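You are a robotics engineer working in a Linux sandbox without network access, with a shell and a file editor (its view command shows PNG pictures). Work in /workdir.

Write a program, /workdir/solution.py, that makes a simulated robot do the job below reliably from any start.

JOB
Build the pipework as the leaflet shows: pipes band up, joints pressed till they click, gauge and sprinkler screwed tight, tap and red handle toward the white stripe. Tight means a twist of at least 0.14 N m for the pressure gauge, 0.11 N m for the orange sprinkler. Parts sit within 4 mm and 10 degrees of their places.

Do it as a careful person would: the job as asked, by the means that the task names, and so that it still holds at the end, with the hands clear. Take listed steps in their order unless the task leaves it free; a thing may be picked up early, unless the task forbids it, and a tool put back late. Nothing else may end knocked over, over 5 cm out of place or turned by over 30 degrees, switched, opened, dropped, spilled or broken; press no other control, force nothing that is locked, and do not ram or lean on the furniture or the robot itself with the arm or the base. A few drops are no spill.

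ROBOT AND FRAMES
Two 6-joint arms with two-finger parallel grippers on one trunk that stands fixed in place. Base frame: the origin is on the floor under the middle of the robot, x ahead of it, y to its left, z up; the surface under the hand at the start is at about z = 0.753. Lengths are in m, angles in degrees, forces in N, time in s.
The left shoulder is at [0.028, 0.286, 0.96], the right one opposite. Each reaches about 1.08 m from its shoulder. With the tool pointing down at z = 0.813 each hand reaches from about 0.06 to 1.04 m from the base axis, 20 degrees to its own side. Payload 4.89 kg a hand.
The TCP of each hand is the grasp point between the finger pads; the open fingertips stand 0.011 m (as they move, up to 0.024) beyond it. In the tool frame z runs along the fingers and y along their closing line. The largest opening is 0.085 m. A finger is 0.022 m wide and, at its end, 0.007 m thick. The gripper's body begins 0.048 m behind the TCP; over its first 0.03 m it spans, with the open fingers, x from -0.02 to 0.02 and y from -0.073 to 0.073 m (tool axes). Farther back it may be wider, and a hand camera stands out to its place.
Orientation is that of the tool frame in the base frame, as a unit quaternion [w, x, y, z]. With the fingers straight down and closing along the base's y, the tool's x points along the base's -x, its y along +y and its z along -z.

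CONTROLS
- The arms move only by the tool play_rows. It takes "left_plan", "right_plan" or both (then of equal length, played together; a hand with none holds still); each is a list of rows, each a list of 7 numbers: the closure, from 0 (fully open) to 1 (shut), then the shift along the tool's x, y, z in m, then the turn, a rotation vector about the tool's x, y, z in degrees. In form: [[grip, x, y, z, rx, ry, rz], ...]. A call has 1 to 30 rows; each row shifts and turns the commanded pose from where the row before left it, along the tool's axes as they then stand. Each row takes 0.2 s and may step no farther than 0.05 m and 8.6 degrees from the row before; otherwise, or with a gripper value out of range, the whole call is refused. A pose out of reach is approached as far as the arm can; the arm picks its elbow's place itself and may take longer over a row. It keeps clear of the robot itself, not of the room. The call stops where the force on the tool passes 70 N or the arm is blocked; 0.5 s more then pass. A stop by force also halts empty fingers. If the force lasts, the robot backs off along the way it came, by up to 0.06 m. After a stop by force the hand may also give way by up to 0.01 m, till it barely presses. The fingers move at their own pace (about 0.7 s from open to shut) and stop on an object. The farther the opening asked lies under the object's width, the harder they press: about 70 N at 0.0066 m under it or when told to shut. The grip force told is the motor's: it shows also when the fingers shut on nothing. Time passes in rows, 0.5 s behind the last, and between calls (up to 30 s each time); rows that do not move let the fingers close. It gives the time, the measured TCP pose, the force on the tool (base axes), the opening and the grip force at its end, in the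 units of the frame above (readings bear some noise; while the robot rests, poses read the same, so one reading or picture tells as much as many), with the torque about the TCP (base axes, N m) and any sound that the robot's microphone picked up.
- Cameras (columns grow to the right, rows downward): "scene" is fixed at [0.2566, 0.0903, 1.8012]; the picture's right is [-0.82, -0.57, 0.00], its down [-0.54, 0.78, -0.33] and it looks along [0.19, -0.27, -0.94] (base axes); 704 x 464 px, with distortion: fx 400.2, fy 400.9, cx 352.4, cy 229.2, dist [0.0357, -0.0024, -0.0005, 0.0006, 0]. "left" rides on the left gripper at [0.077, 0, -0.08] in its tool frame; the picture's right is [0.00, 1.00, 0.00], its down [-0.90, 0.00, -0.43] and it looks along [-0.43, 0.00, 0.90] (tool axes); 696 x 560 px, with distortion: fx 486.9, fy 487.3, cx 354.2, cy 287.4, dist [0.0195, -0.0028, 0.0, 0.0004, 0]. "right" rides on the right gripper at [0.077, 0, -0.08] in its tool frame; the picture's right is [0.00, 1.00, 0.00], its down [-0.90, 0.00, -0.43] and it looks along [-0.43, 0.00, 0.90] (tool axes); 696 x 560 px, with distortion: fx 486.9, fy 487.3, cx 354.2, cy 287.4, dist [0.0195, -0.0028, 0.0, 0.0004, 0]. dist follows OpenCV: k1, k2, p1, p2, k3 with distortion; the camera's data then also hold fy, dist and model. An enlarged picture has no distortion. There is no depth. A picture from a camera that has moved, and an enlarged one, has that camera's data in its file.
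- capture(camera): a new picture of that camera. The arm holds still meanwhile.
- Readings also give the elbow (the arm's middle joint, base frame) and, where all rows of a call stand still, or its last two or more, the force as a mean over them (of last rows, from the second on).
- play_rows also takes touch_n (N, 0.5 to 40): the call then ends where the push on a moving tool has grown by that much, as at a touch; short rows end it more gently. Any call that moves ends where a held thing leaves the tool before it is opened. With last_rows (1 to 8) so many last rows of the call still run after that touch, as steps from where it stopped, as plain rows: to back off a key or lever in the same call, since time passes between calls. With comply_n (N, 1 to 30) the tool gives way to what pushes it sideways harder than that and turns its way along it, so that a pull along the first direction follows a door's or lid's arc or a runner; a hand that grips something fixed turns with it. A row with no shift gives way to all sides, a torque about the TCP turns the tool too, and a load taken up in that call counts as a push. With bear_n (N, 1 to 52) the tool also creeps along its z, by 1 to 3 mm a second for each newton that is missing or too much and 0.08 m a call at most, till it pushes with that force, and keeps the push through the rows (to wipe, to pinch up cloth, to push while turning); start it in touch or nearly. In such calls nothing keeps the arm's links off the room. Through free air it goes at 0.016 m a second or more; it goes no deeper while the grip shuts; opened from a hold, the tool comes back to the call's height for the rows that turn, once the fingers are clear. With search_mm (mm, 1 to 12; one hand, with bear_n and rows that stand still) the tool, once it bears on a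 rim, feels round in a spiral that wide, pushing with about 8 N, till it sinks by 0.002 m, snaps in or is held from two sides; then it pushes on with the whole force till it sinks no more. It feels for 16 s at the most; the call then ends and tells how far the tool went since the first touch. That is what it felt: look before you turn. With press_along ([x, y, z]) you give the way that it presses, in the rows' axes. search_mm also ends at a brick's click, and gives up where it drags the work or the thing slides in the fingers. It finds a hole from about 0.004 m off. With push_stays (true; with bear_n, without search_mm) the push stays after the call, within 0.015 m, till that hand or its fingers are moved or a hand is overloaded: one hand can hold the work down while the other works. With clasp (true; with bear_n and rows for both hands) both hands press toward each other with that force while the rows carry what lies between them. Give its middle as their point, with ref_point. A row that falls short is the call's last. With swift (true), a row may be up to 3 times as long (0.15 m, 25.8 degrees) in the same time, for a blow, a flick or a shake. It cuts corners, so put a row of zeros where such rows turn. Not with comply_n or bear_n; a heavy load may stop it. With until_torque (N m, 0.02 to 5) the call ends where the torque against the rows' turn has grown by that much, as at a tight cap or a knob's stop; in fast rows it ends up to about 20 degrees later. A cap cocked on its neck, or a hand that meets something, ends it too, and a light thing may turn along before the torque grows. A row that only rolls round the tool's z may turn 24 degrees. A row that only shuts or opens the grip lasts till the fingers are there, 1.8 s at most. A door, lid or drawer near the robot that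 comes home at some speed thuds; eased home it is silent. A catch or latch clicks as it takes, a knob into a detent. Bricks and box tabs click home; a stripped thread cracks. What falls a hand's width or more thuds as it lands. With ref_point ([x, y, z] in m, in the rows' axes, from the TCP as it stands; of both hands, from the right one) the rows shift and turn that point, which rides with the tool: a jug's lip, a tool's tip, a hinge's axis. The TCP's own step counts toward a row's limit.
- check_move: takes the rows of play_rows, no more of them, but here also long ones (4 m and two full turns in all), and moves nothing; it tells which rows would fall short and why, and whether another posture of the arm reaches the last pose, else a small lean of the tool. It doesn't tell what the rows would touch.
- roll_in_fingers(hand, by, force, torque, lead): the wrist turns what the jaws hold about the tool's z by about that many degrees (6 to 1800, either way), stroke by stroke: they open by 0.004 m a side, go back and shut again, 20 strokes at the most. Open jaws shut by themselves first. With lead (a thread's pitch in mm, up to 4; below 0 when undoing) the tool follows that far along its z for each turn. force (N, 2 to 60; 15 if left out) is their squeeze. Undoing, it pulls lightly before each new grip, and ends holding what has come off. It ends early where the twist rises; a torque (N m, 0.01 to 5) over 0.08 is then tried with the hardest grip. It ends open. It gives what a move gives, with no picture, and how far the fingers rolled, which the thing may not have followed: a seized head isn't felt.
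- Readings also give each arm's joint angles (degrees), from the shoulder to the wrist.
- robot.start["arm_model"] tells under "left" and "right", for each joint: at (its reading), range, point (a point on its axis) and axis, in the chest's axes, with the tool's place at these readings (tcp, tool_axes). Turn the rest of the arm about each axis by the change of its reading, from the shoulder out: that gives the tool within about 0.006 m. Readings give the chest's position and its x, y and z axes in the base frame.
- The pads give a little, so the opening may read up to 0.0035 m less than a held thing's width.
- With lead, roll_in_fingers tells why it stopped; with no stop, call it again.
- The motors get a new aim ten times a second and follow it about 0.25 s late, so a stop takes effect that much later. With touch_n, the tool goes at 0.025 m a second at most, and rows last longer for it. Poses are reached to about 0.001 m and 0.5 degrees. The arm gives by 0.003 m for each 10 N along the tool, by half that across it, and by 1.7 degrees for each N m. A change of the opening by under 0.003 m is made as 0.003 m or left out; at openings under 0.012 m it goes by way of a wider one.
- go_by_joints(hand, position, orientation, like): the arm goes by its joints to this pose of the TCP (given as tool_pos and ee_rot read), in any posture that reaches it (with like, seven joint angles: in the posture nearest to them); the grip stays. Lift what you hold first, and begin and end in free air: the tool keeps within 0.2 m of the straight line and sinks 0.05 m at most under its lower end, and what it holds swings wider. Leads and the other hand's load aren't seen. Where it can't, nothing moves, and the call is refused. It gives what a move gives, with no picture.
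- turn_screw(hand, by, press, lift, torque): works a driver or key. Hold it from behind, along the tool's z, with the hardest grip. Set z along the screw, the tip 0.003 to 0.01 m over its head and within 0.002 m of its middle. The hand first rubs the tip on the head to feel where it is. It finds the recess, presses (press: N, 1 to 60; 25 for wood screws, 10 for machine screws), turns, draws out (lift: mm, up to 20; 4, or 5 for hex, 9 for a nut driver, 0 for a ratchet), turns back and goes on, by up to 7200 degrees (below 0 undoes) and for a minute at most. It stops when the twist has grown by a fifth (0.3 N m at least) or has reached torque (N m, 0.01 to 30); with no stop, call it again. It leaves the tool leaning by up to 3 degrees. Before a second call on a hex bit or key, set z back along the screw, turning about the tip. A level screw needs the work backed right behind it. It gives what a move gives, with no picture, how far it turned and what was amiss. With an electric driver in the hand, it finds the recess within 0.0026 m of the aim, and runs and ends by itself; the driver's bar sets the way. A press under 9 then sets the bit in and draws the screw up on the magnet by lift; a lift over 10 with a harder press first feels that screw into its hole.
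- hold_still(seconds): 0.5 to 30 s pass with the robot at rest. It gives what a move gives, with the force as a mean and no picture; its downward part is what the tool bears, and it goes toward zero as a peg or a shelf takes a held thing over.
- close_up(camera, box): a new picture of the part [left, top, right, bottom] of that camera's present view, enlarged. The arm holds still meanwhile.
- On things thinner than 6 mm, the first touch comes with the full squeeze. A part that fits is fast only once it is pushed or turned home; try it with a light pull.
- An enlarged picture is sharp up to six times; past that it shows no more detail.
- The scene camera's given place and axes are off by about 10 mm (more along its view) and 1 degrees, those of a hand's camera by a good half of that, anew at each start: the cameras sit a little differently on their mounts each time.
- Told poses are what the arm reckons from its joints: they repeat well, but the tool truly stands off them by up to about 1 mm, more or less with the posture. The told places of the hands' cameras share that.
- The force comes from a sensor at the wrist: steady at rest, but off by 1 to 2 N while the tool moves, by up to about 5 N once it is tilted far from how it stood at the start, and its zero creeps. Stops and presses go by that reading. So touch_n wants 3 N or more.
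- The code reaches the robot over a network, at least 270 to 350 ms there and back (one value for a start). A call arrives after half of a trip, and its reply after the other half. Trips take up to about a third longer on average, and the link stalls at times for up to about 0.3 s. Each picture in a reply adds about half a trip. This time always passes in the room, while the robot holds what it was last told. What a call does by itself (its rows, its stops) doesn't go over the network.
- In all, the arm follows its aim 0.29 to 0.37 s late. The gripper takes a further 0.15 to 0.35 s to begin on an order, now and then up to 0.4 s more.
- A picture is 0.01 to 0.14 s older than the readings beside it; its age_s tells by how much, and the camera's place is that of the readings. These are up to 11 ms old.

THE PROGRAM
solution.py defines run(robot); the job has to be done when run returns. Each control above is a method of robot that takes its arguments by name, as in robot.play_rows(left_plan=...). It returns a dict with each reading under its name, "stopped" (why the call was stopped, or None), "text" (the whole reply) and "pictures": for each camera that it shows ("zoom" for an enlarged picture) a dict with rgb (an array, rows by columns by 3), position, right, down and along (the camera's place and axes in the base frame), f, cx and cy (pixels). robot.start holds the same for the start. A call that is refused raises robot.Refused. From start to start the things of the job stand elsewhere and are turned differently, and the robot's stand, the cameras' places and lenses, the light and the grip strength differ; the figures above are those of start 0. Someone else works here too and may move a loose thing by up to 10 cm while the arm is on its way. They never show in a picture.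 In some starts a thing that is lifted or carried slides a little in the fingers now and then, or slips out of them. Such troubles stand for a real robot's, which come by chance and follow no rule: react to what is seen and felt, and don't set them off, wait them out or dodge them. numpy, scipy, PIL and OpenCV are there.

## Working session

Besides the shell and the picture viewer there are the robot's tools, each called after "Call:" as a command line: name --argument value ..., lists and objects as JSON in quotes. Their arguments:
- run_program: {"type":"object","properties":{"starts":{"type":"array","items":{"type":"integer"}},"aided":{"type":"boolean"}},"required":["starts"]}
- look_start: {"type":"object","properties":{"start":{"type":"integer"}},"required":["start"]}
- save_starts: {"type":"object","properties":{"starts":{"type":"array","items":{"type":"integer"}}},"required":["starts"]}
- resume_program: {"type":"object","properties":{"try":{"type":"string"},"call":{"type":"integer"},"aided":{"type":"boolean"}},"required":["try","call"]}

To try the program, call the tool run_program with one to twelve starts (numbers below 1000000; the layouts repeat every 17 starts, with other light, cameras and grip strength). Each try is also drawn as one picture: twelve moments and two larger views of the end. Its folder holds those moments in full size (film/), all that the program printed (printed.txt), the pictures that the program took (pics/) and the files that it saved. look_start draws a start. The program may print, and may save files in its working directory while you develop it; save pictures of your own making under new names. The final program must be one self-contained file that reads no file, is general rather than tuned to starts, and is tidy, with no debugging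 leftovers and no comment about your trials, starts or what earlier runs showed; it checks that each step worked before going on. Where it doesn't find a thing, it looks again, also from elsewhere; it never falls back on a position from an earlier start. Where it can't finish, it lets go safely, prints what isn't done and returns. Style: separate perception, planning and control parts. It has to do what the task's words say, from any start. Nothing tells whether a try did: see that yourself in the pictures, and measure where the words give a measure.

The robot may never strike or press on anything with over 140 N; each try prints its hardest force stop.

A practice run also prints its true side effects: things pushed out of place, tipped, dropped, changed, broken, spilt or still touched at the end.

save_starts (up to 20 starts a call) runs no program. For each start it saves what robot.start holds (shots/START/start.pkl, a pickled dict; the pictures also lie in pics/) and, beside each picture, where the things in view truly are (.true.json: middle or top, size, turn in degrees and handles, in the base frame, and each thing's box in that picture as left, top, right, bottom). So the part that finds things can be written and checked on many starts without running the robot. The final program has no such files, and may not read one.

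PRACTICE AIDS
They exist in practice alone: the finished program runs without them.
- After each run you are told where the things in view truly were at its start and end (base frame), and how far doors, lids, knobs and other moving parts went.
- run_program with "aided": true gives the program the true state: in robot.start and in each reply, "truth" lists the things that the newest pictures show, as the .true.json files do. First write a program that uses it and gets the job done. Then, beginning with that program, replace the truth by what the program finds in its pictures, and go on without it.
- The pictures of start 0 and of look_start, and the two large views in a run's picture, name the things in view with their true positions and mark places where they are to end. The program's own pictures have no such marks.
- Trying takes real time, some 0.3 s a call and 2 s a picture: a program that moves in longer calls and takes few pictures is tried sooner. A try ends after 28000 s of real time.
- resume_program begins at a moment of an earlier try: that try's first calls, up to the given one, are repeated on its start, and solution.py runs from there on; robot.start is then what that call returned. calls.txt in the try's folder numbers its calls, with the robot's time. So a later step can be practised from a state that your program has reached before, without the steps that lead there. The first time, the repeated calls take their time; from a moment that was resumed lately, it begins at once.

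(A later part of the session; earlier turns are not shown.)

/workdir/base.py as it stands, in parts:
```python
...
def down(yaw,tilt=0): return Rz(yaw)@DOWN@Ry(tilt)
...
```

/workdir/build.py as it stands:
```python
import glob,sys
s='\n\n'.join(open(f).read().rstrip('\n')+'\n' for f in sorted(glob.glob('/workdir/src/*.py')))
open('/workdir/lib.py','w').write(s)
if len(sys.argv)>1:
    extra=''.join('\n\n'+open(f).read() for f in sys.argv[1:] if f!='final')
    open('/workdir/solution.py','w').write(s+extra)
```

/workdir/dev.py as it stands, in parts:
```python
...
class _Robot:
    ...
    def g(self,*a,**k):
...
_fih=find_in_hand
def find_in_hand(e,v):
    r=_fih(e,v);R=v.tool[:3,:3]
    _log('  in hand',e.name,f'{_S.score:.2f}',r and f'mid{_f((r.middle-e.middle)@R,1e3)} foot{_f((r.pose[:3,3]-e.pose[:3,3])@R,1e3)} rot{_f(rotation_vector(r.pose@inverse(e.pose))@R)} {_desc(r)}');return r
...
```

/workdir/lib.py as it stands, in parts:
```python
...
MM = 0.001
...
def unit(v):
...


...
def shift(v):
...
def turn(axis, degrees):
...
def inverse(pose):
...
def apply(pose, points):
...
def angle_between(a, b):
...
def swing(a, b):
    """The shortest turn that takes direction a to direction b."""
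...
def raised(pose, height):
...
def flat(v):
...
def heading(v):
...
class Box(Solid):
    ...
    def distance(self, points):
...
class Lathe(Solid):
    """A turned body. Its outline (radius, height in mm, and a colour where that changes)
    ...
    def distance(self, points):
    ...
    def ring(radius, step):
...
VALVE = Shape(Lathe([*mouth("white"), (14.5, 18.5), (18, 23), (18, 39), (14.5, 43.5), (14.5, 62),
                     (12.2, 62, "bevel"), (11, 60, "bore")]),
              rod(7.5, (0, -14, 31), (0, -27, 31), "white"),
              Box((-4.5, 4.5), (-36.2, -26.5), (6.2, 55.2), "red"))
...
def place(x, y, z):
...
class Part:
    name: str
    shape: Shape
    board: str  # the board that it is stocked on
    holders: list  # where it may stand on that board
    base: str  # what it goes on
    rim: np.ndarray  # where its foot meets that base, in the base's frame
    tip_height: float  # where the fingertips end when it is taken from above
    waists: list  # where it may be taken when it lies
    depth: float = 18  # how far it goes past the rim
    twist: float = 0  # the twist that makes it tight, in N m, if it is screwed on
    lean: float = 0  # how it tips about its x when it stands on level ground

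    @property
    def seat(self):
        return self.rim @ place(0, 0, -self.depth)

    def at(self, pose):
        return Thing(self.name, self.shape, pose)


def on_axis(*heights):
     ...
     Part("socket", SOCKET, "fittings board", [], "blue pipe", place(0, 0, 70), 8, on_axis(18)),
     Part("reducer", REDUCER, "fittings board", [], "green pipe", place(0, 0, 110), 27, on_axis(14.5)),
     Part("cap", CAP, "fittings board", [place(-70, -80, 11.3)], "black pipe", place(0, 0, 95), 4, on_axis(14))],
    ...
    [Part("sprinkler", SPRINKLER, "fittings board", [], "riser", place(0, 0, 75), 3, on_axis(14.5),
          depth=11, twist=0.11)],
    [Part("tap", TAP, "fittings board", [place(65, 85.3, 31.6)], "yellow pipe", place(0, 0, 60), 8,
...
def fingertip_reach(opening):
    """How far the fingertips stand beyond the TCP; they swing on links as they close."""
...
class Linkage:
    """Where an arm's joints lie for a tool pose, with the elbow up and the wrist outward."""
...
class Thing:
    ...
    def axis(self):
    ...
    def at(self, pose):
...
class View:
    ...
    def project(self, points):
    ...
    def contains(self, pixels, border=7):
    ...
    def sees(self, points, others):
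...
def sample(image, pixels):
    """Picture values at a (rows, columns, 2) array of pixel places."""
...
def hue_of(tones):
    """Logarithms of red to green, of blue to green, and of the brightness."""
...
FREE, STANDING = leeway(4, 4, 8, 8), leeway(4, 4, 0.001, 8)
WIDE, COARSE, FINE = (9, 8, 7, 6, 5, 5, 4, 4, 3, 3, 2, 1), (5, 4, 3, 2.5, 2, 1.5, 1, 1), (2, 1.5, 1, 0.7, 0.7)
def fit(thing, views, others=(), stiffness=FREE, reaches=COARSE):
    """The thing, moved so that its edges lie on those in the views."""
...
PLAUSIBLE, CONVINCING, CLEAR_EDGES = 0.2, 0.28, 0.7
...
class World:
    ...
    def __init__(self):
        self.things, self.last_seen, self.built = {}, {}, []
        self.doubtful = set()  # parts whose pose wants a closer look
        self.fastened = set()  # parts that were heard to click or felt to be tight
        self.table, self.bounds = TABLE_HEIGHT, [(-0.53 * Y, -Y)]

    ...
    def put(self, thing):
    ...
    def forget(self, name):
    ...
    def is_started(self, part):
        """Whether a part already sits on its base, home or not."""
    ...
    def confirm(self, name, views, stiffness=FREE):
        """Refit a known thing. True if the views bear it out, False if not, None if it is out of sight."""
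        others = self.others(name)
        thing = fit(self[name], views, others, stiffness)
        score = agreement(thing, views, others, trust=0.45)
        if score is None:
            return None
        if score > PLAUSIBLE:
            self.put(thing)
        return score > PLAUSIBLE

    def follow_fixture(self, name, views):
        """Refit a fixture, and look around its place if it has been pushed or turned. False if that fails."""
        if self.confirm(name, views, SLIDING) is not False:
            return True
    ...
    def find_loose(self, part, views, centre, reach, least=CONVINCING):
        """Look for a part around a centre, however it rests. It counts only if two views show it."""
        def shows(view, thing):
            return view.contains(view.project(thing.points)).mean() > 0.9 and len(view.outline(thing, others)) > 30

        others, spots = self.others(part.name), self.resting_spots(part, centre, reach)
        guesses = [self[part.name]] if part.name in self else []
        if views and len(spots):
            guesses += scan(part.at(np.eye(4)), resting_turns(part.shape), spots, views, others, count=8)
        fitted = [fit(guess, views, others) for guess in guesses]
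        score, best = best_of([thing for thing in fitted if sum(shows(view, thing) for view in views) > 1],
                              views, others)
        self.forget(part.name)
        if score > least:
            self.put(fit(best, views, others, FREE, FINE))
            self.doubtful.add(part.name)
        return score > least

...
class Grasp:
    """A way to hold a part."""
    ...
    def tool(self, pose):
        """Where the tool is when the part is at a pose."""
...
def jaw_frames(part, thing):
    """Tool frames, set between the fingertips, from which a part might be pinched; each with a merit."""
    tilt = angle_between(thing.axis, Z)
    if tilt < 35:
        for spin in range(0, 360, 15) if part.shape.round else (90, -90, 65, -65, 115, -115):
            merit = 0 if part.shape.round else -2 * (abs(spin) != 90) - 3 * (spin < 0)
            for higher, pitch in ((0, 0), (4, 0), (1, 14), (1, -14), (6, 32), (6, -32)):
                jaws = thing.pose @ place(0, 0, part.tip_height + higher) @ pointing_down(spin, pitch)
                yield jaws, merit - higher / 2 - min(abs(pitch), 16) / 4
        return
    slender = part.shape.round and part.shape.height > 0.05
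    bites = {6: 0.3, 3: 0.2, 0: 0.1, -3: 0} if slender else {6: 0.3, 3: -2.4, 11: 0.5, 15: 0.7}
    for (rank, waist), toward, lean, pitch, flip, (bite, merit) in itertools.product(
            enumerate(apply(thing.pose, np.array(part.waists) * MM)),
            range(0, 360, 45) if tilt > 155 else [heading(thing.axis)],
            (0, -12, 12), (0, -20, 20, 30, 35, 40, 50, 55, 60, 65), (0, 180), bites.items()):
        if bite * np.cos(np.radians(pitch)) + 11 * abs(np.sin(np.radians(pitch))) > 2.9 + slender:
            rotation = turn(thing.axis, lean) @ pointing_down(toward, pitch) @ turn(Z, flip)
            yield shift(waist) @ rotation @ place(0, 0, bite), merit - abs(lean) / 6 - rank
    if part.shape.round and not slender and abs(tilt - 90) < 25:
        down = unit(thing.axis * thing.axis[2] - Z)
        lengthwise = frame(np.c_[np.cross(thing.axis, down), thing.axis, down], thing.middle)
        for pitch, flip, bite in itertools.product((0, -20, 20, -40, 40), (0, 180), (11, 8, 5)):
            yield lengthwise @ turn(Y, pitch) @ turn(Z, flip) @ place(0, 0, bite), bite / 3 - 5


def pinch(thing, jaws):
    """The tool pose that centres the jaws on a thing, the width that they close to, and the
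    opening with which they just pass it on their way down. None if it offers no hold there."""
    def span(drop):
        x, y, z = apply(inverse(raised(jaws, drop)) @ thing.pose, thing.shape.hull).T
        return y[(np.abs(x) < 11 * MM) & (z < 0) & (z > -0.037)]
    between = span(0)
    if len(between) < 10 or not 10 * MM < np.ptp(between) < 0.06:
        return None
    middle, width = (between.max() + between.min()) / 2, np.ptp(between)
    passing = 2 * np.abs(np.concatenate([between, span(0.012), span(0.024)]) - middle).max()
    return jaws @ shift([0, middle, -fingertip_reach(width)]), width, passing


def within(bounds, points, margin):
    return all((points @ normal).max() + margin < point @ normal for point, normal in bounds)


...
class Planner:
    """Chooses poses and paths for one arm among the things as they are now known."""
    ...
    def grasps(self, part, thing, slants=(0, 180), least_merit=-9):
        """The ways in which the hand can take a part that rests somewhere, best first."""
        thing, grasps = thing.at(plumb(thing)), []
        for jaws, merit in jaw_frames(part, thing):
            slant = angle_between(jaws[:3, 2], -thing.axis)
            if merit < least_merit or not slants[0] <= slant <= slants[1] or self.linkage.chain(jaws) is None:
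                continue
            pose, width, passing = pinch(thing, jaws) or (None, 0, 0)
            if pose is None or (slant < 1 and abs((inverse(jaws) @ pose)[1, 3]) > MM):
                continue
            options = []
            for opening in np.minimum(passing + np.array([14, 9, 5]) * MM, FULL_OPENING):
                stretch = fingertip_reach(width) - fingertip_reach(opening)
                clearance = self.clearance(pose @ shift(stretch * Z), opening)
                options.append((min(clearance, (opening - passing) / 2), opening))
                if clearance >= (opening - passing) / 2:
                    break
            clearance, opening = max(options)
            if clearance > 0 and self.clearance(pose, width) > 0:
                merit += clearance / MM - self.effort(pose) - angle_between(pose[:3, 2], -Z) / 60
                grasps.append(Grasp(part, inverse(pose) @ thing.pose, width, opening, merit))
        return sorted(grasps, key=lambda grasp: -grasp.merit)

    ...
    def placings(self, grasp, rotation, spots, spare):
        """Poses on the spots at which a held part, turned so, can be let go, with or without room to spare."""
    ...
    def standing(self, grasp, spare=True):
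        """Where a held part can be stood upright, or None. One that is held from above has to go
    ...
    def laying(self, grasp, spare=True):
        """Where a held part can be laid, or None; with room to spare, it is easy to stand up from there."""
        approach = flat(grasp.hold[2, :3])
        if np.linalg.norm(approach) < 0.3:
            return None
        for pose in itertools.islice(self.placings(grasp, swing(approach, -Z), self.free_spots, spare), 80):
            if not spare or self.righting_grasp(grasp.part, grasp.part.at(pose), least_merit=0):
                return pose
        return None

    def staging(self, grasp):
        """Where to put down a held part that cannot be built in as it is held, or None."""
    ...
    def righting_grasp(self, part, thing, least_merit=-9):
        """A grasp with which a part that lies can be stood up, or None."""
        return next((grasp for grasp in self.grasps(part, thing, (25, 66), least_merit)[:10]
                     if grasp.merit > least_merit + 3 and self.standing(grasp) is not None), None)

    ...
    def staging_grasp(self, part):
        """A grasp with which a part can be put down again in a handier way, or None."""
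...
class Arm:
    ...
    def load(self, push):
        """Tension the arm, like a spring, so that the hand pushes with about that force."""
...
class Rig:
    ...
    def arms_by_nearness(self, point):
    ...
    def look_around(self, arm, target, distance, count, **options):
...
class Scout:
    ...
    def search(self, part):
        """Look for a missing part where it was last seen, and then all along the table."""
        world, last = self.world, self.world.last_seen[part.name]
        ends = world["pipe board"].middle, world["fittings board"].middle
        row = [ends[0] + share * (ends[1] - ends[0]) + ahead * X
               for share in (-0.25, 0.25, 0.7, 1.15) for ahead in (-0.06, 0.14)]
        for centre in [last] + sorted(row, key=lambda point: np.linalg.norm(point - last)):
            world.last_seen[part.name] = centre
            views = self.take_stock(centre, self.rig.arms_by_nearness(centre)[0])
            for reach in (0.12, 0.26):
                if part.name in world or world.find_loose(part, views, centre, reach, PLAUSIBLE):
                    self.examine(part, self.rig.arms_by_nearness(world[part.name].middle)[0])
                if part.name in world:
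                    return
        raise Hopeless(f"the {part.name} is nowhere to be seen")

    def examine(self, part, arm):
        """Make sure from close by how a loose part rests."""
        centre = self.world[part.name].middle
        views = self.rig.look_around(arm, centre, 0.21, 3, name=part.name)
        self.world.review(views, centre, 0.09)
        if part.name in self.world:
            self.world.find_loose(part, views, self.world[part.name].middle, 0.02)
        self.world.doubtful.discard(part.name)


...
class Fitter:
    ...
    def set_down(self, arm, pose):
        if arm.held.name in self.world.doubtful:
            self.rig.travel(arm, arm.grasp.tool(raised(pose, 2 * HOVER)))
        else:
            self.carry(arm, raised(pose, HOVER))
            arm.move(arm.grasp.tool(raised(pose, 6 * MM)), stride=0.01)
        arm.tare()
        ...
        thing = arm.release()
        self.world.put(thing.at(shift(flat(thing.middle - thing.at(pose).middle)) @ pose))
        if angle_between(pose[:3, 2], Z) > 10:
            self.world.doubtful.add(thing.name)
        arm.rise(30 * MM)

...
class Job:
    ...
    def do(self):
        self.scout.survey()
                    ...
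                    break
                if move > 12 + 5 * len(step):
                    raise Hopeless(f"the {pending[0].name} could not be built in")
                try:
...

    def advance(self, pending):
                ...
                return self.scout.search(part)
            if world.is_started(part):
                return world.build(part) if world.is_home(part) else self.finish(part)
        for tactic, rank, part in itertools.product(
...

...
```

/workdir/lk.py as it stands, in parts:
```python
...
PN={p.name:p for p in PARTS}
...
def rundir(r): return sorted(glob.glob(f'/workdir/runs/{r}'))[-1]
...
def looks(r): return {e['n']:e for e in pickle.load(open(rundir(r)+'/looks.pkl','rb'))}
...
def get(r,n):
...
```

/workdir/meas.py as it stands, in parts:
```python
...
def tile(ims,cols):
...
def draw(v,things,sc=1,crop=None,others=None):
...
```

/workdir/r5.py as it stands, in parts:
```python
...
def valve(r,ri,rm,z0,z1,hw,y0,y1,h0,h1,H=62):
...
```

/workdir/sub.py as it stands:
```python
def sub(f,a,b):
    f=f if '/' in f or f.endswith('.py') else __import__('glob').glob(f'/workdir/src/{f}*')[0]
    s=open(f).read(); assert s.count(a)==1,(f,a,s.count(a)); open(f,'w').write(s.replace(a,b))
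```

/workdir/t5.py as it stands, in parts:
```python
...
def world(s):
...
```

View /workdir/v/a.jpg

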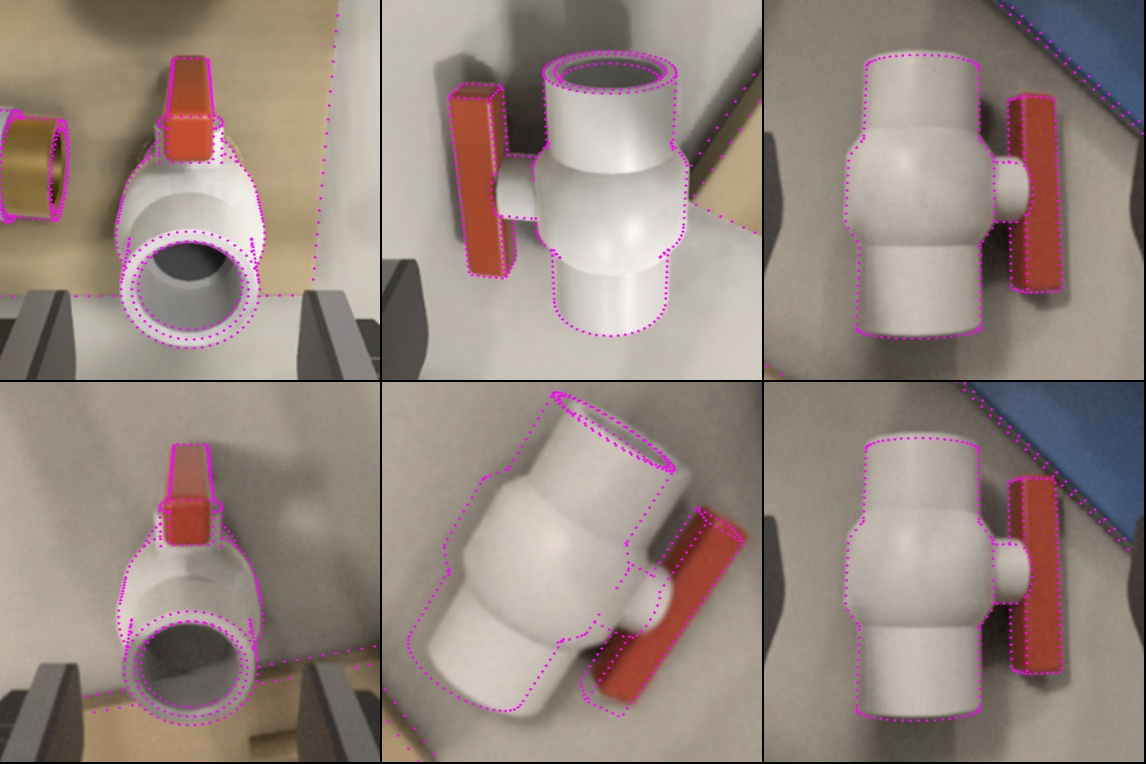

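```bash
cd /workdir && export OMP_NUM_THREADS=1; rm -f v/a.jpg; python3 - <<'E'
from lk import *
ims=[]
def add(r,n,t=None,s=2.2):
    v,w,h,e=get(r,n);t=h if h and h.name=='valve' else w['valve'];c=apply(t.pose,np.array([0,0,.055]))
    ims.append(draw(v,[],s*np.linalg.norm(c-v.eye)/.11,(c,150)))
r='022_start214'
for n in (260,266,297): add(r,n)
for n in looks(r):
    if n>297 and len(ims)<4:
        v,w,h,e=get(r,n);c=w['valve'].middle
        if v.sees(c[None],())[0] and angle_between(v.eye-c,Z)<25: add(r,n)
for r in ('022_start204','022_start205'):
    n=[int(l.split()[0]) for l in open(rundir(r)+'/log.txt') if 'in hand valve' in l or 'build valve' in l]
    for k in n: add(r,k)
r='022_start214'
for n in (178,180,182):
    v,w,h,e=get(r,n);ims.append(draw(v,[],1.8,(w['valve'].middle,150)))
add(r,254,s=1.2)
cv2.imwrite('v/a.jpg',tile(ims,4))
E
```

```text
(no output)
```

View /workdir/v/a.jpg

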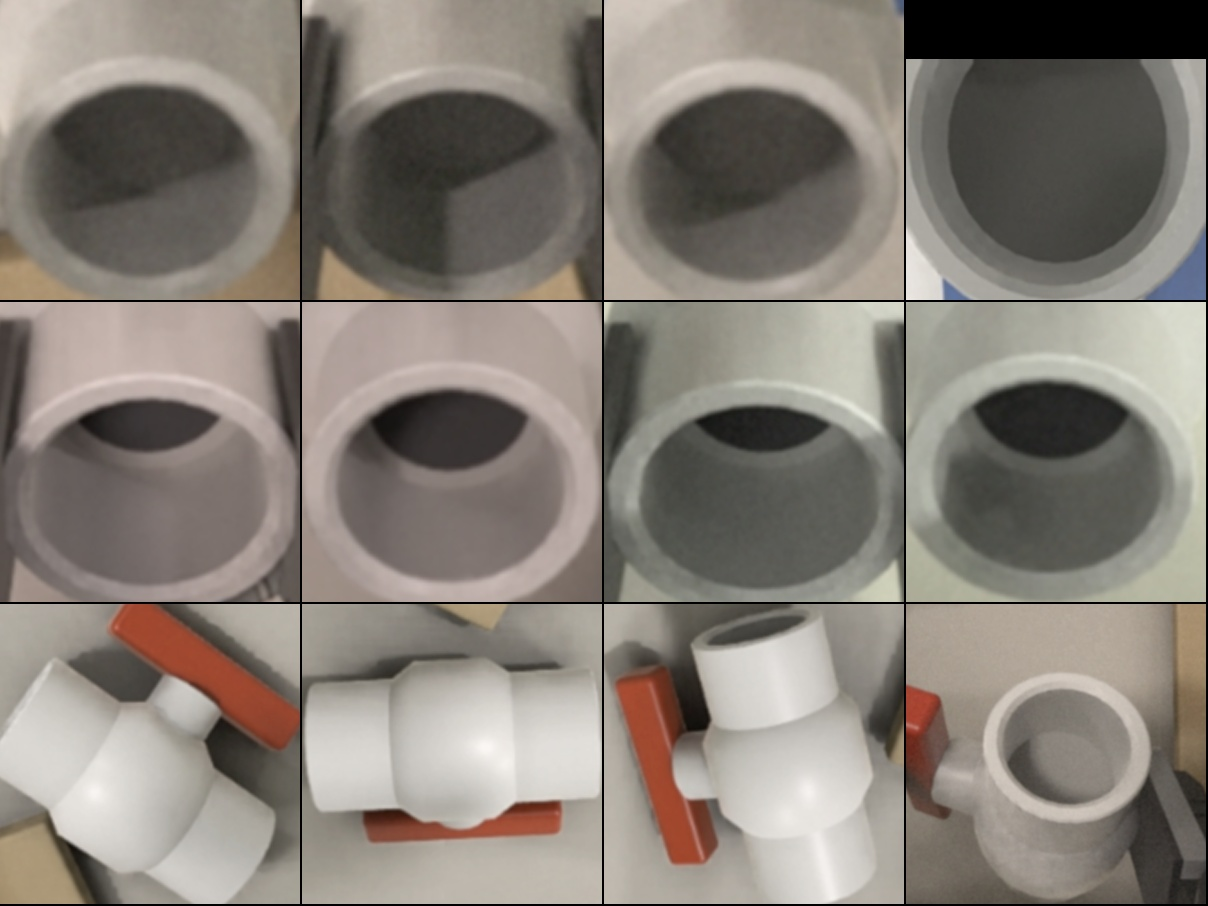

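```bash
cd /workdir && export OMP_NUM_THREADS=1; cat >> lk.py <<'E'
E
python3 - <<'E'
from lk import *
import pickle
st=pickle.load(open('shots/10/start.pkl','rb'))
LK={s:Linkage(st['arm_model'][s],np.array(st['chest position'])) for s in ('left','right')}
r='022_start214'
v,w,h,e=get(r,357);p=PN['reducer'];P=Planner(w,LK['right'],LK['left'],e['tool'],'reducer');t=w['reducer']
print(heading(t.axis),t.middle,w.bounds)
print([(round(g.merit,1),round(g.slant)) for g in P.grasps(p,t,(25,66))[:10]])
print([(round(g.merit,1),round(g.slant)) for g in P.grasps(p,t)[:10]])
v,w,h,e=get(r,351);t=w['reducer'];print(angle_between(t.axis,Z),[(round(g.merit,1),round(g.slant),P.standing(g) is not None) for g in P.grasps(p,t,(25,66))[:10]])
# bore darkness
def dark(t,v):
    fl=apply(t.pose,np.concatenate([Lathe.ring(r*MM,2*MM) for r in (2,4,6,7.5)])+45*MM*Z)
    wl=apply(t.pose,np.concatenate([Lathe.ring(10.5*MM,2*MM)+z*MM*Z for z in (47,51,55)]))
    out=[]
    for pts in (fl,wl):
        e_=apply(inverse(t.pose),v.eye);q=apply(inverse(t.pose),pts);x=q+(e_-q)*((.062-q[:,2])/(e_[2]-q[:,2]))[:,None]
        ok=(np.hypot(*x[:,:2].T)<10*MM)&v.contains(v.project(pts))&(e_[2]>.07)
        if ok.sum()<6: return None
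        out.append(np.median(hue_of(sample(v.tone,v.project(pts[ok])[None])[0])[:,2]))
    return round(float(out[1]-out[0]),2),round(float(v.mount.table_hue[2]-out[0]),1)
for r in ['022_start214']+[d.split('/')[1] for d in sorted(glob.glob('runs/02[12]*/looks.pkl'))[:12]]:
    o=[]
    for n,e in looks(r).items():
        if 'valve' in e['things'] and 'yellow pipe' not in e['built'] and not e['held'] and 'yellow pipe' in e['things'] and np.linalg.norm(e['things']['valve'][:3,3]-e['pic']['position'])<.3 and n<330:
            v,w,h,e=get(r,n);d=dark(w['valve'],v)
            if d: o.append((n,*d))
    print(r,o[:6])
E
```

```text
66.28094747847916 [ 0.55 -0.18  0.77] [[array([ 0.67, -0.48,  0.74]), array([ 0.17, -0.99,  0.  ])], (array([ 0.83, -0.09,  0.74]), array([ 0.87,  0.24, -0.42])), (array([ 1.01, -0.04,  0.74]), array([ 0.97,  0.26, -0.  ]))]
[(4.9, 61), (4.9, 56), (np.float64(4.2), 66), (3.5, 66), (3.0, 66), (2.3, 66), (2.2, 61), (2.2, 56), (np.float64(-2.6), 66), (np.float64(-3.2), 66)]
[(6.0, 116), (5.1, 116), (np.float64(5.1), 96), (5.0, 96), (4.9, 61), (4.9, 56), (4.8, 96), (4.4, 76), (np.float64(4.2), 96), (np.float64(4.2), 66)]
90.00000000000001 [(4.9, 50, False), (4.2, 60, True), (3.5, 60, False), (3.4, 55, False), (3.0, 60, True), (2.3, 60, False), (2.2, 55, False), (2.2, 50, False), (np.float64(-0.6), 60, True), (np.float64(-1.2), 60, False)]
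022_start214 []
021_start187 []
021_start189 []
021_start190 []
021_start191 []
021_start193 []
021_start195 []
021_start196 []
021_start198 []
021_start200 []
021_start201 []
022_start204 []
022_start205 []
```

```bash
cd /workdir && sed -n '/^class Lathe/,$p' src/10_geometry.py | head -175
```

```text
class Lathe(Solid):
    """A turned body. Its outline (radius, height in mm, and a colour where that changes)
    runs up the outside and back down the inside."""

    CELL, BORDER = 0.2 * MM, 12 * MM

    def __init__(self, outline, origin=(0, 0, 0), axis=Z):
        self.pose = shift(np.array(origin) * MM) @ swing(Z, axis)
        self.starts = np.array([vertex[:2] for vertex in outline], float) * MM
        self.ends = np.roll(self.starts, -1, axis=0)
        self.normals = unit(self.ends - self.starts) @ np.array([[0, -1], [1, 0]])
        self.colours = list(itertools.accumulate(
            (vertex[2] if len(vertex) > 2 else None for vertex in outline), lambda a, b: b or a))
        radius, top = self.starts.max(0)
        self.low = np.array([-radius, -radius, self.starts[:, 1].min()])
        self.high = np.array([radius, radius, top])
        self.corner = np.array([0, self.low[2] - self.BORDER])
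        size = ((np.array([radius, top]) + self.BORDER - self.corner) / self.CELL).astype(int)
        section = np.zeros(size[::-1], np.uint8)
        cv2.fillPoly(section, [np.round((self.starts - self.corner) / self.CELL).astype(int)], 1)
        self.field = self.CELL * (cv2.distanceTransform(1 - section, cv2.DIST_L2, 5)
                                  - cv2.distanceTransform(section, cv2.DIST_L2, 5))

    def local_distance(self, local):
        column = np.hypot(local[..., 0], local[..., 1]) / self.CELL + 0.5
        row = (local[..., 2] - self.corner[1]) / self.CELL + 0.5
        near_row = np.clip(row, 0, self.field.shape[0] - 1)
        near_column = np.minimum(column, self.field.shape[1] - 1)
        beyond = np.hypot(row - near_row, column - near_column) * self.CELL
        return self.field[near_row.astype(int), near_column.astype(int)] + beyond

    def distance(self, points):
        return self.local_distance(self.to_local(points))

    def hides(self, points, eye):
        start = self.to_local(points)
        way = unit(self.to_local(eye) - start)
        enter, leave = ray_spans(start, way, self.low, self.high)
        hidden = enter < leave
        if hidden.any():
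            span = (leave - enter)[hidden]
            reach = enter[hidden, None] + span[:, None] * spread(span.max(), 1.3 * MM)
            samples = start[hidden, None] + reach[..., None] * way[hidden, None]
            hidden[hidden] = (self.local_distance(samples) < -0.2 * MM).any(1)
        return hidden

    @staticmethod
    def ring(radius, step):
        angles = 2 * np.pi * spread(2 * np.pi * radius, step)
        return np.stack([np.cos(angles), np.sin(angles), 0 * angles], 1)

    def edges(self, eye, step):
        eye, rows = self.to_local(eye), [np.zeros((0, 3, 3))]
        for k in range(len(self.starts)):
            rows += self.crease(k, eye, step) + self.flanks(k, eye, step)
        return self.to_parent(np.concatenate(rows))

    def crease(self, k, eye, step):
        """The circle at one corner of the outline, where it can show as an edge."""
        (radius, height), before, after = self.starts[k], self.normals[k - 1], self.normals[k]
        if radius < MM:
            return []
        radial = self.ring(radius, step)
        sight = np.stack([radial @ eye - radius, np.full(len(radial), eye[2] - height)], 1)
        sharp = before @ after < 0.5 or self.colours[k] != self.colours[k - 1]
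        shows = (np.logical_or if sharp else np.logical_xor)(sight @ before > 0, sight @ after > 0)
        radial, outward = radial[shows], unit(before + after)
        return [np.stack([radius * radial + height * Z, radial[:, [1, 0, 2]] * (-1, 1, 0),
                          outward[0] * radial + outward[1] * Z], 1)]

    def flanks(self, k, eye, step):
        """The two silhouette lines of one outer band of the outline."""
        start, end, normal = self.starts[k], self.ends[k], self.normals[k]
        length = np.linalg.norm(end - start)
        if normal[0] < 0.3 or length < 0.6 * step:
            return []
        cosine = (normal @ start - normal[1] * eye[2]) / (normal[0] * np.hypot(*eye[:2]) + 1e-9)
        if abs(cosine) >= 1:
            return []
        line, rows = start + spread(length, step)[:, None] * (end - start), []
        for sign in (-1, 1):
            angle = np.arctan2(eye[1], eye[0]) + sign * np.arccos(cosine)
            plane = np.array([[np.cos(angle), np.sin(angle), 0], Z])
            rows.append(np.stack(np.broadcast_arrays(line, (end - start) / length, normal), 1) @ plane)
        return rows

    def surface(self, step):
        rows, colours = [], []
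        for start, end, normal, colour in zip(self.starts, self.ends, self.normals, self.colours):
            if max(start[0], end[0]) == 0:
                continue
            for fraction in spread(np.linalg.norm(end - start), step):
                radius, height = start + fraction * (end - start)
                radial = self.ring(radius, step)
                rows.append(np.stack([radius * radial + height * Z,
                                      normal[0] * radial + normal[1] * Z], 1))
                colours += [colour] * len(radial)
        return self.to_parent(np.concatenate(rows)), colours


class Shape:
    """A rigid thing made of solids, with points spread over its skin. Faint solids show no edges."""

    def __init__(self, *solids, faint=(), step=2.5 * MM):
        self.solids, self.distinct, self.step = solids + faint, solids, step
        skins = [solid.surface(step) for solid in self.solids]
        rows = np.concatenate([rows for rows, _ in skins])
        exposed = self.distance(rows[:, 0] + 0.5 * MM * rows[:, 1]) > 0
        self.points, self.normals = rows[exposed, 0], rows[exposed, 1]
        self.colours = np.concatenate([colours for _, colours in skins])[exposed]
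        self.hull = np.concatenate([self.points] + [solid.lattice(step) for solid in self.solids
                                                    if isinstance(solid, Box)])
        self.middle = (self.points.min(0) + self.points.max(0)) / 2
        self.radius = np.linalg.norm(self.points - self.middle, axis=1).max()
        self.height = self.points[:, 2].max()
        self.round = len(self.solids) == 1 and isinstance(solids[0], Lathe)

    def distance(self, points):
        return np.min([solid.distance(points) for solid in self.solids], axis=0)

    def hides(self, points, eye):
        return np.any([solid.hides(points, eye) for solid in self.solids], axis=0)

    def edges(self, eye, step):
        """The edges that can be seen from eye, all in the shape's frame."""
        rows = np.concatenate([solid.edges(eye, step) for solid in self.distinct])
        return rows[~self.hides(rows[:, 0] + 0.5 * MM * rows[:, 2], eye)]
```

```bash
cd /workdir && export OMP_NUM_THREADS=1; python3 - <<'E'
from lk import *
ring=Lathe.ring(1,.3)
def dark(t,v):
    out=[]
    for pts in (np.concatenate([r*ring+44*Z for r in (2,4,6,7.5)]),np.concatenate([10*ring+z*Z for z in (48,52,56)])):
        pts=apply(t.pose,pts*MM);pts=pts[v.sees(pts,[t])]
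        if len(pts)<8: return None
        out.append(np.median(hue_of(sample(v.tone,v.project(pts)[None])[0])[:,2]))
    return round(float(out[1]-out[0]),2),round(float(v.mount.table_hue[2]-out[0]),1)
for r in ['022_start214']+[d.split('/')[1] for d in sorted(glob.glob('runs/02[12]*/looks.pkl'))[:12]]:
    o=[]
    for n,e in looks(r).items():
        if 'valve' in e['things'] and 'yellow pipe' not in e['built'] and not e['held'] and 'gauge' not in e['built'] and np.linalg.norm(e['things']['valve'][:3,3]-e['pic']['position'])<.33 and n<400:
            v,w,h,e=get(r,n);d=dark(w['valve'],v)
            if d: o.append((n,*d))
    print(r,o[:8])
E
```

```text
022_start214 [(103, 0.79, 1.2), (247, -0.0, 1.3), (260, 0.3, 1.3), (297, 0.23, 1.2), (328, 0.01, 1.2)]
021_start187 [(106, 0.77, 1.8), (118, 0.98, 1.7), (122, 1.24, 2.0), (124, 0.99, 1.7), (126, 1.12, 2.3), (141, 1.17, 2.3), (276, 1.06, 1.9), (279, 1.15, 2.1)]
021_start189 [(108, 0.8, 1.6), (125, 1.02, 2.2), (223, 0.84, 1.4), (238, 0.82, 1.4)]
021_start190 [(104, 0.69, 1.8), (120, 1.51, 2.5), (224, 1.26, 2.5)]
021_start191 [(123, 0.83, 1.4), (136, 1.09, 2.1), (189, 0.75, 1.8), (242, 0.97, 1.5), (257, 0.88, 1.3)]
021_start193 [(125, 0.83, 1.5), (139, 1.2, 2.2), (165, -0.29, 0.5), (262, 0.55, 1.4), (278, 0.58, 1.3)]
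021_start195 [(108, 0.84, 1.7), (121, 1.0, 2.4), (282, 0.44, 1.6), (296, 0.5, 1.5)]
021_start196 [(112, 0.87, 1.4), (130, 0.7, 1.3), (279, 0.14, 1.0), (296, 0.41, 1.2)]
021_start198 [(122, 0.8, 1.6), (134, 1.04, 2.0), (193, 0.87, 2.5)]
021_start200 [(121, 0.82, 1.5), (134, 1.24, 2.4), (270, 0.5, 1.5), (284, 0.45, 1.4)]
021_start201 [(120, 0.73, 1.3), (133, 0.53, 1.5)]
022_start204 [(121, 0.83, 1.4), (139, 0.88, 1.3)]
022_start205 [(120, 0.74, 1.7), (125, 0.81, 1.6), (146, 0.85, 1.8), (204, 0.52, 1.5)]
```

```bash
cd /workdir && export OMP_NUM_THREADS=1; python3 - <<'E'
from sub import sub
sub('40','''        guesses = [self[part.name]] if part.name in self else []
        if views and len(spots):
''','''        before = self.things.pop(part.name, None)
        guesses = [before] if before else []
        if views and len(spots):
''')
sub('40','''        self.forget(part.name)
        if score > least:
            self.put(fit(best, views, others, FREE, FINE))
''','''        if score > least:
            best = fit(best, views, others, FREE, FINE)
            self.put(orient_valve(best, views, before or best) if part.shape is VALVE else best)
''')
sub('40','''def find_in_hand(''','''def orient_valve(valve, views, before):
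    """The valve's ends look alike but for a black disc at the bottom of its upper bore.
    While it lies, that does not show, and it is taken to point as it did before."""
    ways = valve, valve.at(valve.pose @ place(0, 0, 62) @ turn(Y, 180))
    upright, capsized = sorted(ways, key=lambda way: -way.axis[2])
    ring, levels = Lathe.ring(1, 0.3), []
    for circles in ([(2, 44), (4, 44), (6, 44), (7.5, 44)], [(10, 48), (10, 52), (10, 56)]):
        points = apply(upright.pose, np.concatenate([radius * ring + height * Z for radius, height in circles]) * MM)
        levels.append(np.concatenate([
            hue_of(sample(view.tone, view.project(points)[None])[0])[view.sees(points, [upright]), 2]
            for view in views]))
    bottom, wall = levels
    if min(len(bottom), len(wall)) < 25:
        return max(ways, key=lambda way: way.axis @ before.axis)
    return upright if np.median(wall) - np.median(bottom) > 0.5 else capsized


def find_in_hand(''')
sub('40','''        if score > PLAUSIBLE:
            self.put(best)
        return score > PLAUSIBLE

    def find_loose''','''        if score > PLAUSIBLE:
            self.put(best)
            if score < CONVINCING or self[part.board].distance(best.pose[None, :3, 3])[0] > 5 * MM:
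                self.doubtful.add(part.name)
        return score > PLAUSIBLE

    def find_loose''')
sub('40','''        self.fastened = set()''','''        self.laid = []  # where parts were put down before, by name
        self.fastened = set()''')
sub('70','''            if world.is_started(part):
                return world.build''','''            if world.is_started(part) and part.name in world.doubtful:
                return self.scout.examine(part)
            if world.is_started(part):
                return world.build''')
sub('65','''    def examine(self, part, arm):
        """Make sure from close by how a loose part rests."""
        centre = self.world[part.name].middle
        views = self.rig.look_around(arm, centre, 0.21, 3, name=part.name)
''','''    def examine(self, part, arm=None):
        """Make sure from close by how a loose part rests."""
        centre = self.world[part.name].middle
        views = self.rig.look_around(arm or self.rig.arms_by_nearness(centre)[0], centre, 0.21, 3, name=part.name)
''')
sub('65',"self.examine(part, self.rig.arms_by_nearness(world[part.name].middle)[0])","self.examine(part)")
sub('70','''        if angle_between(pose[:3, 2], Z) > 10:
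            self.world.doubtful.add(thing.name)
''','''        self.world.laid.append((thing.name, thing.middle))
        if angle_between(pose[:3, 2], Z) > 10 or thing.shape is VALVE:
            self.world.doubtful.add(thing.name)
''')
sub('70',"if move > 12 + 5 * len(step):","if move > 24 + 12 * len(step):")
sub('20','''    lean: float = 0  # how it tips about its x when it stands on level ground
''','''    lean: float = 0  # how it tips about its x when it stands on level ground
    droop: float = 0  # how far its top dips when it lies on level ground
''')
sub('20','''place(0, 0, 110), 27, on_axis(14.5)),''','''place(0, 0, 110), 27, on_axis(14.5), droop=7),''')
sub('20','''depth=11, twist=0.11)''','''depth=11, twist=0.11, droop=2)''')
sub('50','''        for pose in itertools.islice(self.placings(grasp, swing(approach, -Z), self.free_spots, spare), 80):
''','''        down = unit(approach) + np.tan(np.radians(grasp.part.droop)) * Z
        tried = [spot for name, spot in self.world.laid if name == grasp.part.name]
        spots = [spot for spot in self.free_spots if all(np.linalg.norm(flat(spot - old)) > 0.03 for old in tried)]
        for pose in itertools.islice(self.placings(grasp, swing(down, -Z), spots, spare), 80):
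''')
sub('50',"self.grasps(part, thing, (25, 66), least_merit)[:10]","self.grasps(part, thing, (25, 68), least_merit)[:12]")
sub('50','''    """The tool pose that centres the jaws on a thing, the width that they close to, and the
    opening with which they just pass it on their way down. None if it offers no hold there."""
    def span(drop):
        x, y, z = apply(inverse(raised(jaws, drop)) @ thing.pose, thing.shape.hull).T
        return y[(np.abs(x) < 11 * MM) & (z < 0) & (z > -0.037)]
    between = span(0)
    if len(between) < 10 or not 10 * MM < np.ptp(between) < 0.06:
        return None
    middle, width = (between.max() + between.min()) / 2, np.ptp(between)
    passing = 2 * np.abs(np.concatenate([between, span(0.012), span(0.024)]) - middle).max()
    return jaws @ shift([0, middle, -fingertip_reach(width)]), width, passing
''','''    """The tool pose that centres the jaws on a thing, the width that they close to, and the
    opening with which they just pass it on their way down. None if it offers no hold there."""
    spans = [between_pads(thing, raised(jaws, height))[:, 1] for height in (0, 0.012, 0.024)]
    if len(spans[0]) < 10 or not 10 * MM < np.ptp(spans[0]) < 0.06:
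        return None
    middle, width = (spans[0].max() + spans[0].min()) / 2, np.ptp(spans[0])
    passing = 2 * np.abs(np.concatenate(spans) - middle).max()
    return jaws @ shift([0, middle, -fingertip_reach(width)]), width, passing


def skewness(thing, jaws):
    """How far the places where the two pads touch a thing are from facing each other."""
    points = between_pads(thing, jaws)
    one, other = (points[np.abs(points[:, 1] - end) < 0.4 * MM, ::2] for end in np.percentile(points[:, 1], (0, 100)))
    return np.linalg.norm(one[:, None] - other, axis=2).min()
''')
sub('50','''def pinch(''','''def between_pads(thing, jaws):
    points = apply(inverse(jaws) @ thing.pose, thing.shape.hull)
    return points[(np.abs(points[:, 0]) < 11 * MM) & (points[:, 2] < 0) & (points[:, 2] > -0.037)]


def pinch(''')
sub('50','''                grasps.append(Grasp(''','''                merit -= 0 if part.shape.round else skewness(thing, jaws) / (2 * MM)
                grasps.append(Grasp(''')
sub('50',"range(0, 360, 45) if tilt > 155 else","heading(thing.pose[:3, 0]) + np.arange(0, 360, 45) if tilt > 155 else")
E
python3 build.py dev.py; grep -n "def swing" -A8 src/10*; python3 - <<'E'
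from lk import *
import pickle,lib
st=pickle.load(open('shots/10/start.pkl','rb'))
LK={s:Linkage(st['arm_model'][s],np.array(st['chest position'])) for s in ('left','right')}
r='022_start214';p=PN['valve']
def show(g,t): 
    T=g.tool(t.pose);j=T@shift([0,0,fingertip_reach(g.width)]);return (round(float(g.merit),1),round(g.slant),round(g.width*1e3),'lean',round(90-angle_between(T[:3,1],Z)),'sk',round(float(skewness(t,j))*1e3),'z',round(T[2,3]*1e3))
for n in (204,226,247):
    v,w,h,e=get(r,n);P=Planner(w,LK['left'],LK['right'],e['tool'],'valve');t=w['valve']
    print([show(g,t) for g in P.grasps(p,t,(25,68))[:3]],show(P.staging_grasp(p),t),'was lean',round(90-angle_between(e['tool'][:3,1],Z)))
v,w,h,e=get(r,260);t=orient_valve(w['valve'],[v,v,v],w['valve']);print(t.axis);w.put(t)
P=Planner(w,LK['left'],LK['right'],e['tool'],'valve');g=P.staging_grasp(p);print(show(g,t));q=P.staging(g);print(q);w.put(p.at(q));g=P.staging_grasp(p);print(show(g,w['valve']))
E
W=170 ./lg 022_start212 140 200 q | grep socket
```

```text
56:def swing(a, b):
57-    """The shortest turn that takes direction a to direction b."""
58-    axis = np.cross(unit(a), unit(b))
59-    if np.linalg.norm(axis) < 1e-9:
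60-        axis = np.cross(a, X if abs(unit(a)[0]) < 0.9 else Y)
61-    return turn(axis, angle_between(a, b))
62-
63-
64-def rotation_vector(rotation):
[(3.0, 60, 53, 'lean', 0, 'sk', 8, 'z', 773), (3.0, 55, 53, 'lean', 0, 'sk', 8, 'z', 772), (2.9, 50, 53, 'lean', 0, 'sk', 8, 'z', 771)] (2.9, 50, 53, 'lean', 0, 'sk', 8, 'z', 771) was lean 0
[(2.5, 61, 53, 'lean', 0, 'sk', 7, 'z', 772), (2.4, 56, 53, 'lean', 0, 'sk', 7, 'z', 772), (2.3, 51, 53, 'lean', 0, 'sk', 7, 'z', 771)] (4.2, 91, 39, 'lean', 12, 'sk', 2, 'z', 777) was lean 0
[(1.6, 59, 53, 'lean', 0, 'sk', 7, 'z', 772), (1.1, 59, 53, 'lean', 0, 'sk', 7, 'z', 772), (0.0, 54, 53, 'lean', 0, 'sk', 7, 'z', 772)] (3.8, 89, 45, 'lean', 0, 'sk', 0, 'z', 779) was lean 0
[-0.  0. -1.]
(6.4, 145, 36, 'lean', 0, 'sk', 1, 'z', 781)
[[ 0.17 -0.    0.98  0.51]
 [ 0.98  0.   -0.17 -0.14]
 [-0.    1.    0.    0.79]
 [ 0.    0.    0.    1.  ]]
(3.7, 60, 36, 'lean', 0, 'sk', 1, 'z', 806)
145 318 confirm socket True 0.50 [721.3 -486.2 769.4] t90 err[0.3 0.8 0.4] T90
145 318 find_loose socket True 0.50 [721.3 -486.2 769.4] t90 err[0.3 0.8 0.4] T90
145 318 pick socket right merit 5.5 slant 70 w 30.2 open 44
147 326 confirm socket False 0.04 [721.3 -486.2 769.4] t90 err[3.3 -29.2 0.4] T90
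147 326 recover SETBACK the socket is not where it was
155 347 confirm socket False 0.05 [721.3 -486.2 769.4] t90 err[3.3 -29.2 0.4] T90
155 347 find_in_holders socket False 0 
155 347 find_loose socket True 0.48 [718.1 -455.6 770] t90 err[0.1 1.4 1.0] T90
155 347 examine socket
161 364 confirm socket True 0.56 [717.9 -455.7 769.5] t89 err[-0.1 1.3 0.5] T90
161 364 find_loose socket True 0.56 [717.9 -455.7 769.5] t89 err[-0.1 1.3 0.5] T90
161 364 pick socket right merit 4.6 slant 90 w 38.2 open 53
163 368 confirm socket True 0.63 [717.8 -455.5 769.5] t89 err[-0.2 1.5 0.5] T90
167 376 set_down socket [740.2 -489.4 768.9] t90
170 386 in hand socket 0.79 mid[0.4 0.2 -0.1] foot[0.4 0.2 -0.2] rot[-0.1 0 0] [724.1 -479.8 790.6] t90 err[0.1 0.2 0.6] T90
174 394 examine socket
181 410 confirm socket True 0.56 [726.1 -476.9 769.8] t90 err[0.1 1.1 0.8] T90
181 410 find_loose socket True 0.56 [726.0 -476.9 769.7] t90 err[0 1.1 0.7] T90
181 410 pick socket right merit 5.5 slant 90 w 38.2 open 53
183 415 confirm socket True 0.56 [725.7 -476.1 769.7] t90 err[-0.3 1.9 0.7] T90
187 424 set_down socket [740.2 -489.4 768.9] t90
189 426 in hand socket 0.76 mid[-0.1 0.7 0.2] foot[-0.2 0.7 0.2] rot[-0.1 0 -0.1] [723.2 -479.8 791.5] t90 err[-0.8 1.2 0.5] T89
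193 434 examine socket
200 450 confirm socket True 0.56 [725.5 -478.3 769.7] t91 err[0.5 0.7 0.7] T90
200 450 find_loose socket True 0.56 [725.5 -478.3 769.7] t91 err[0.5 0.7 0.7] T90
200 450 pick socket right merit 3.7 slant 61 w 30.2 open 39
```

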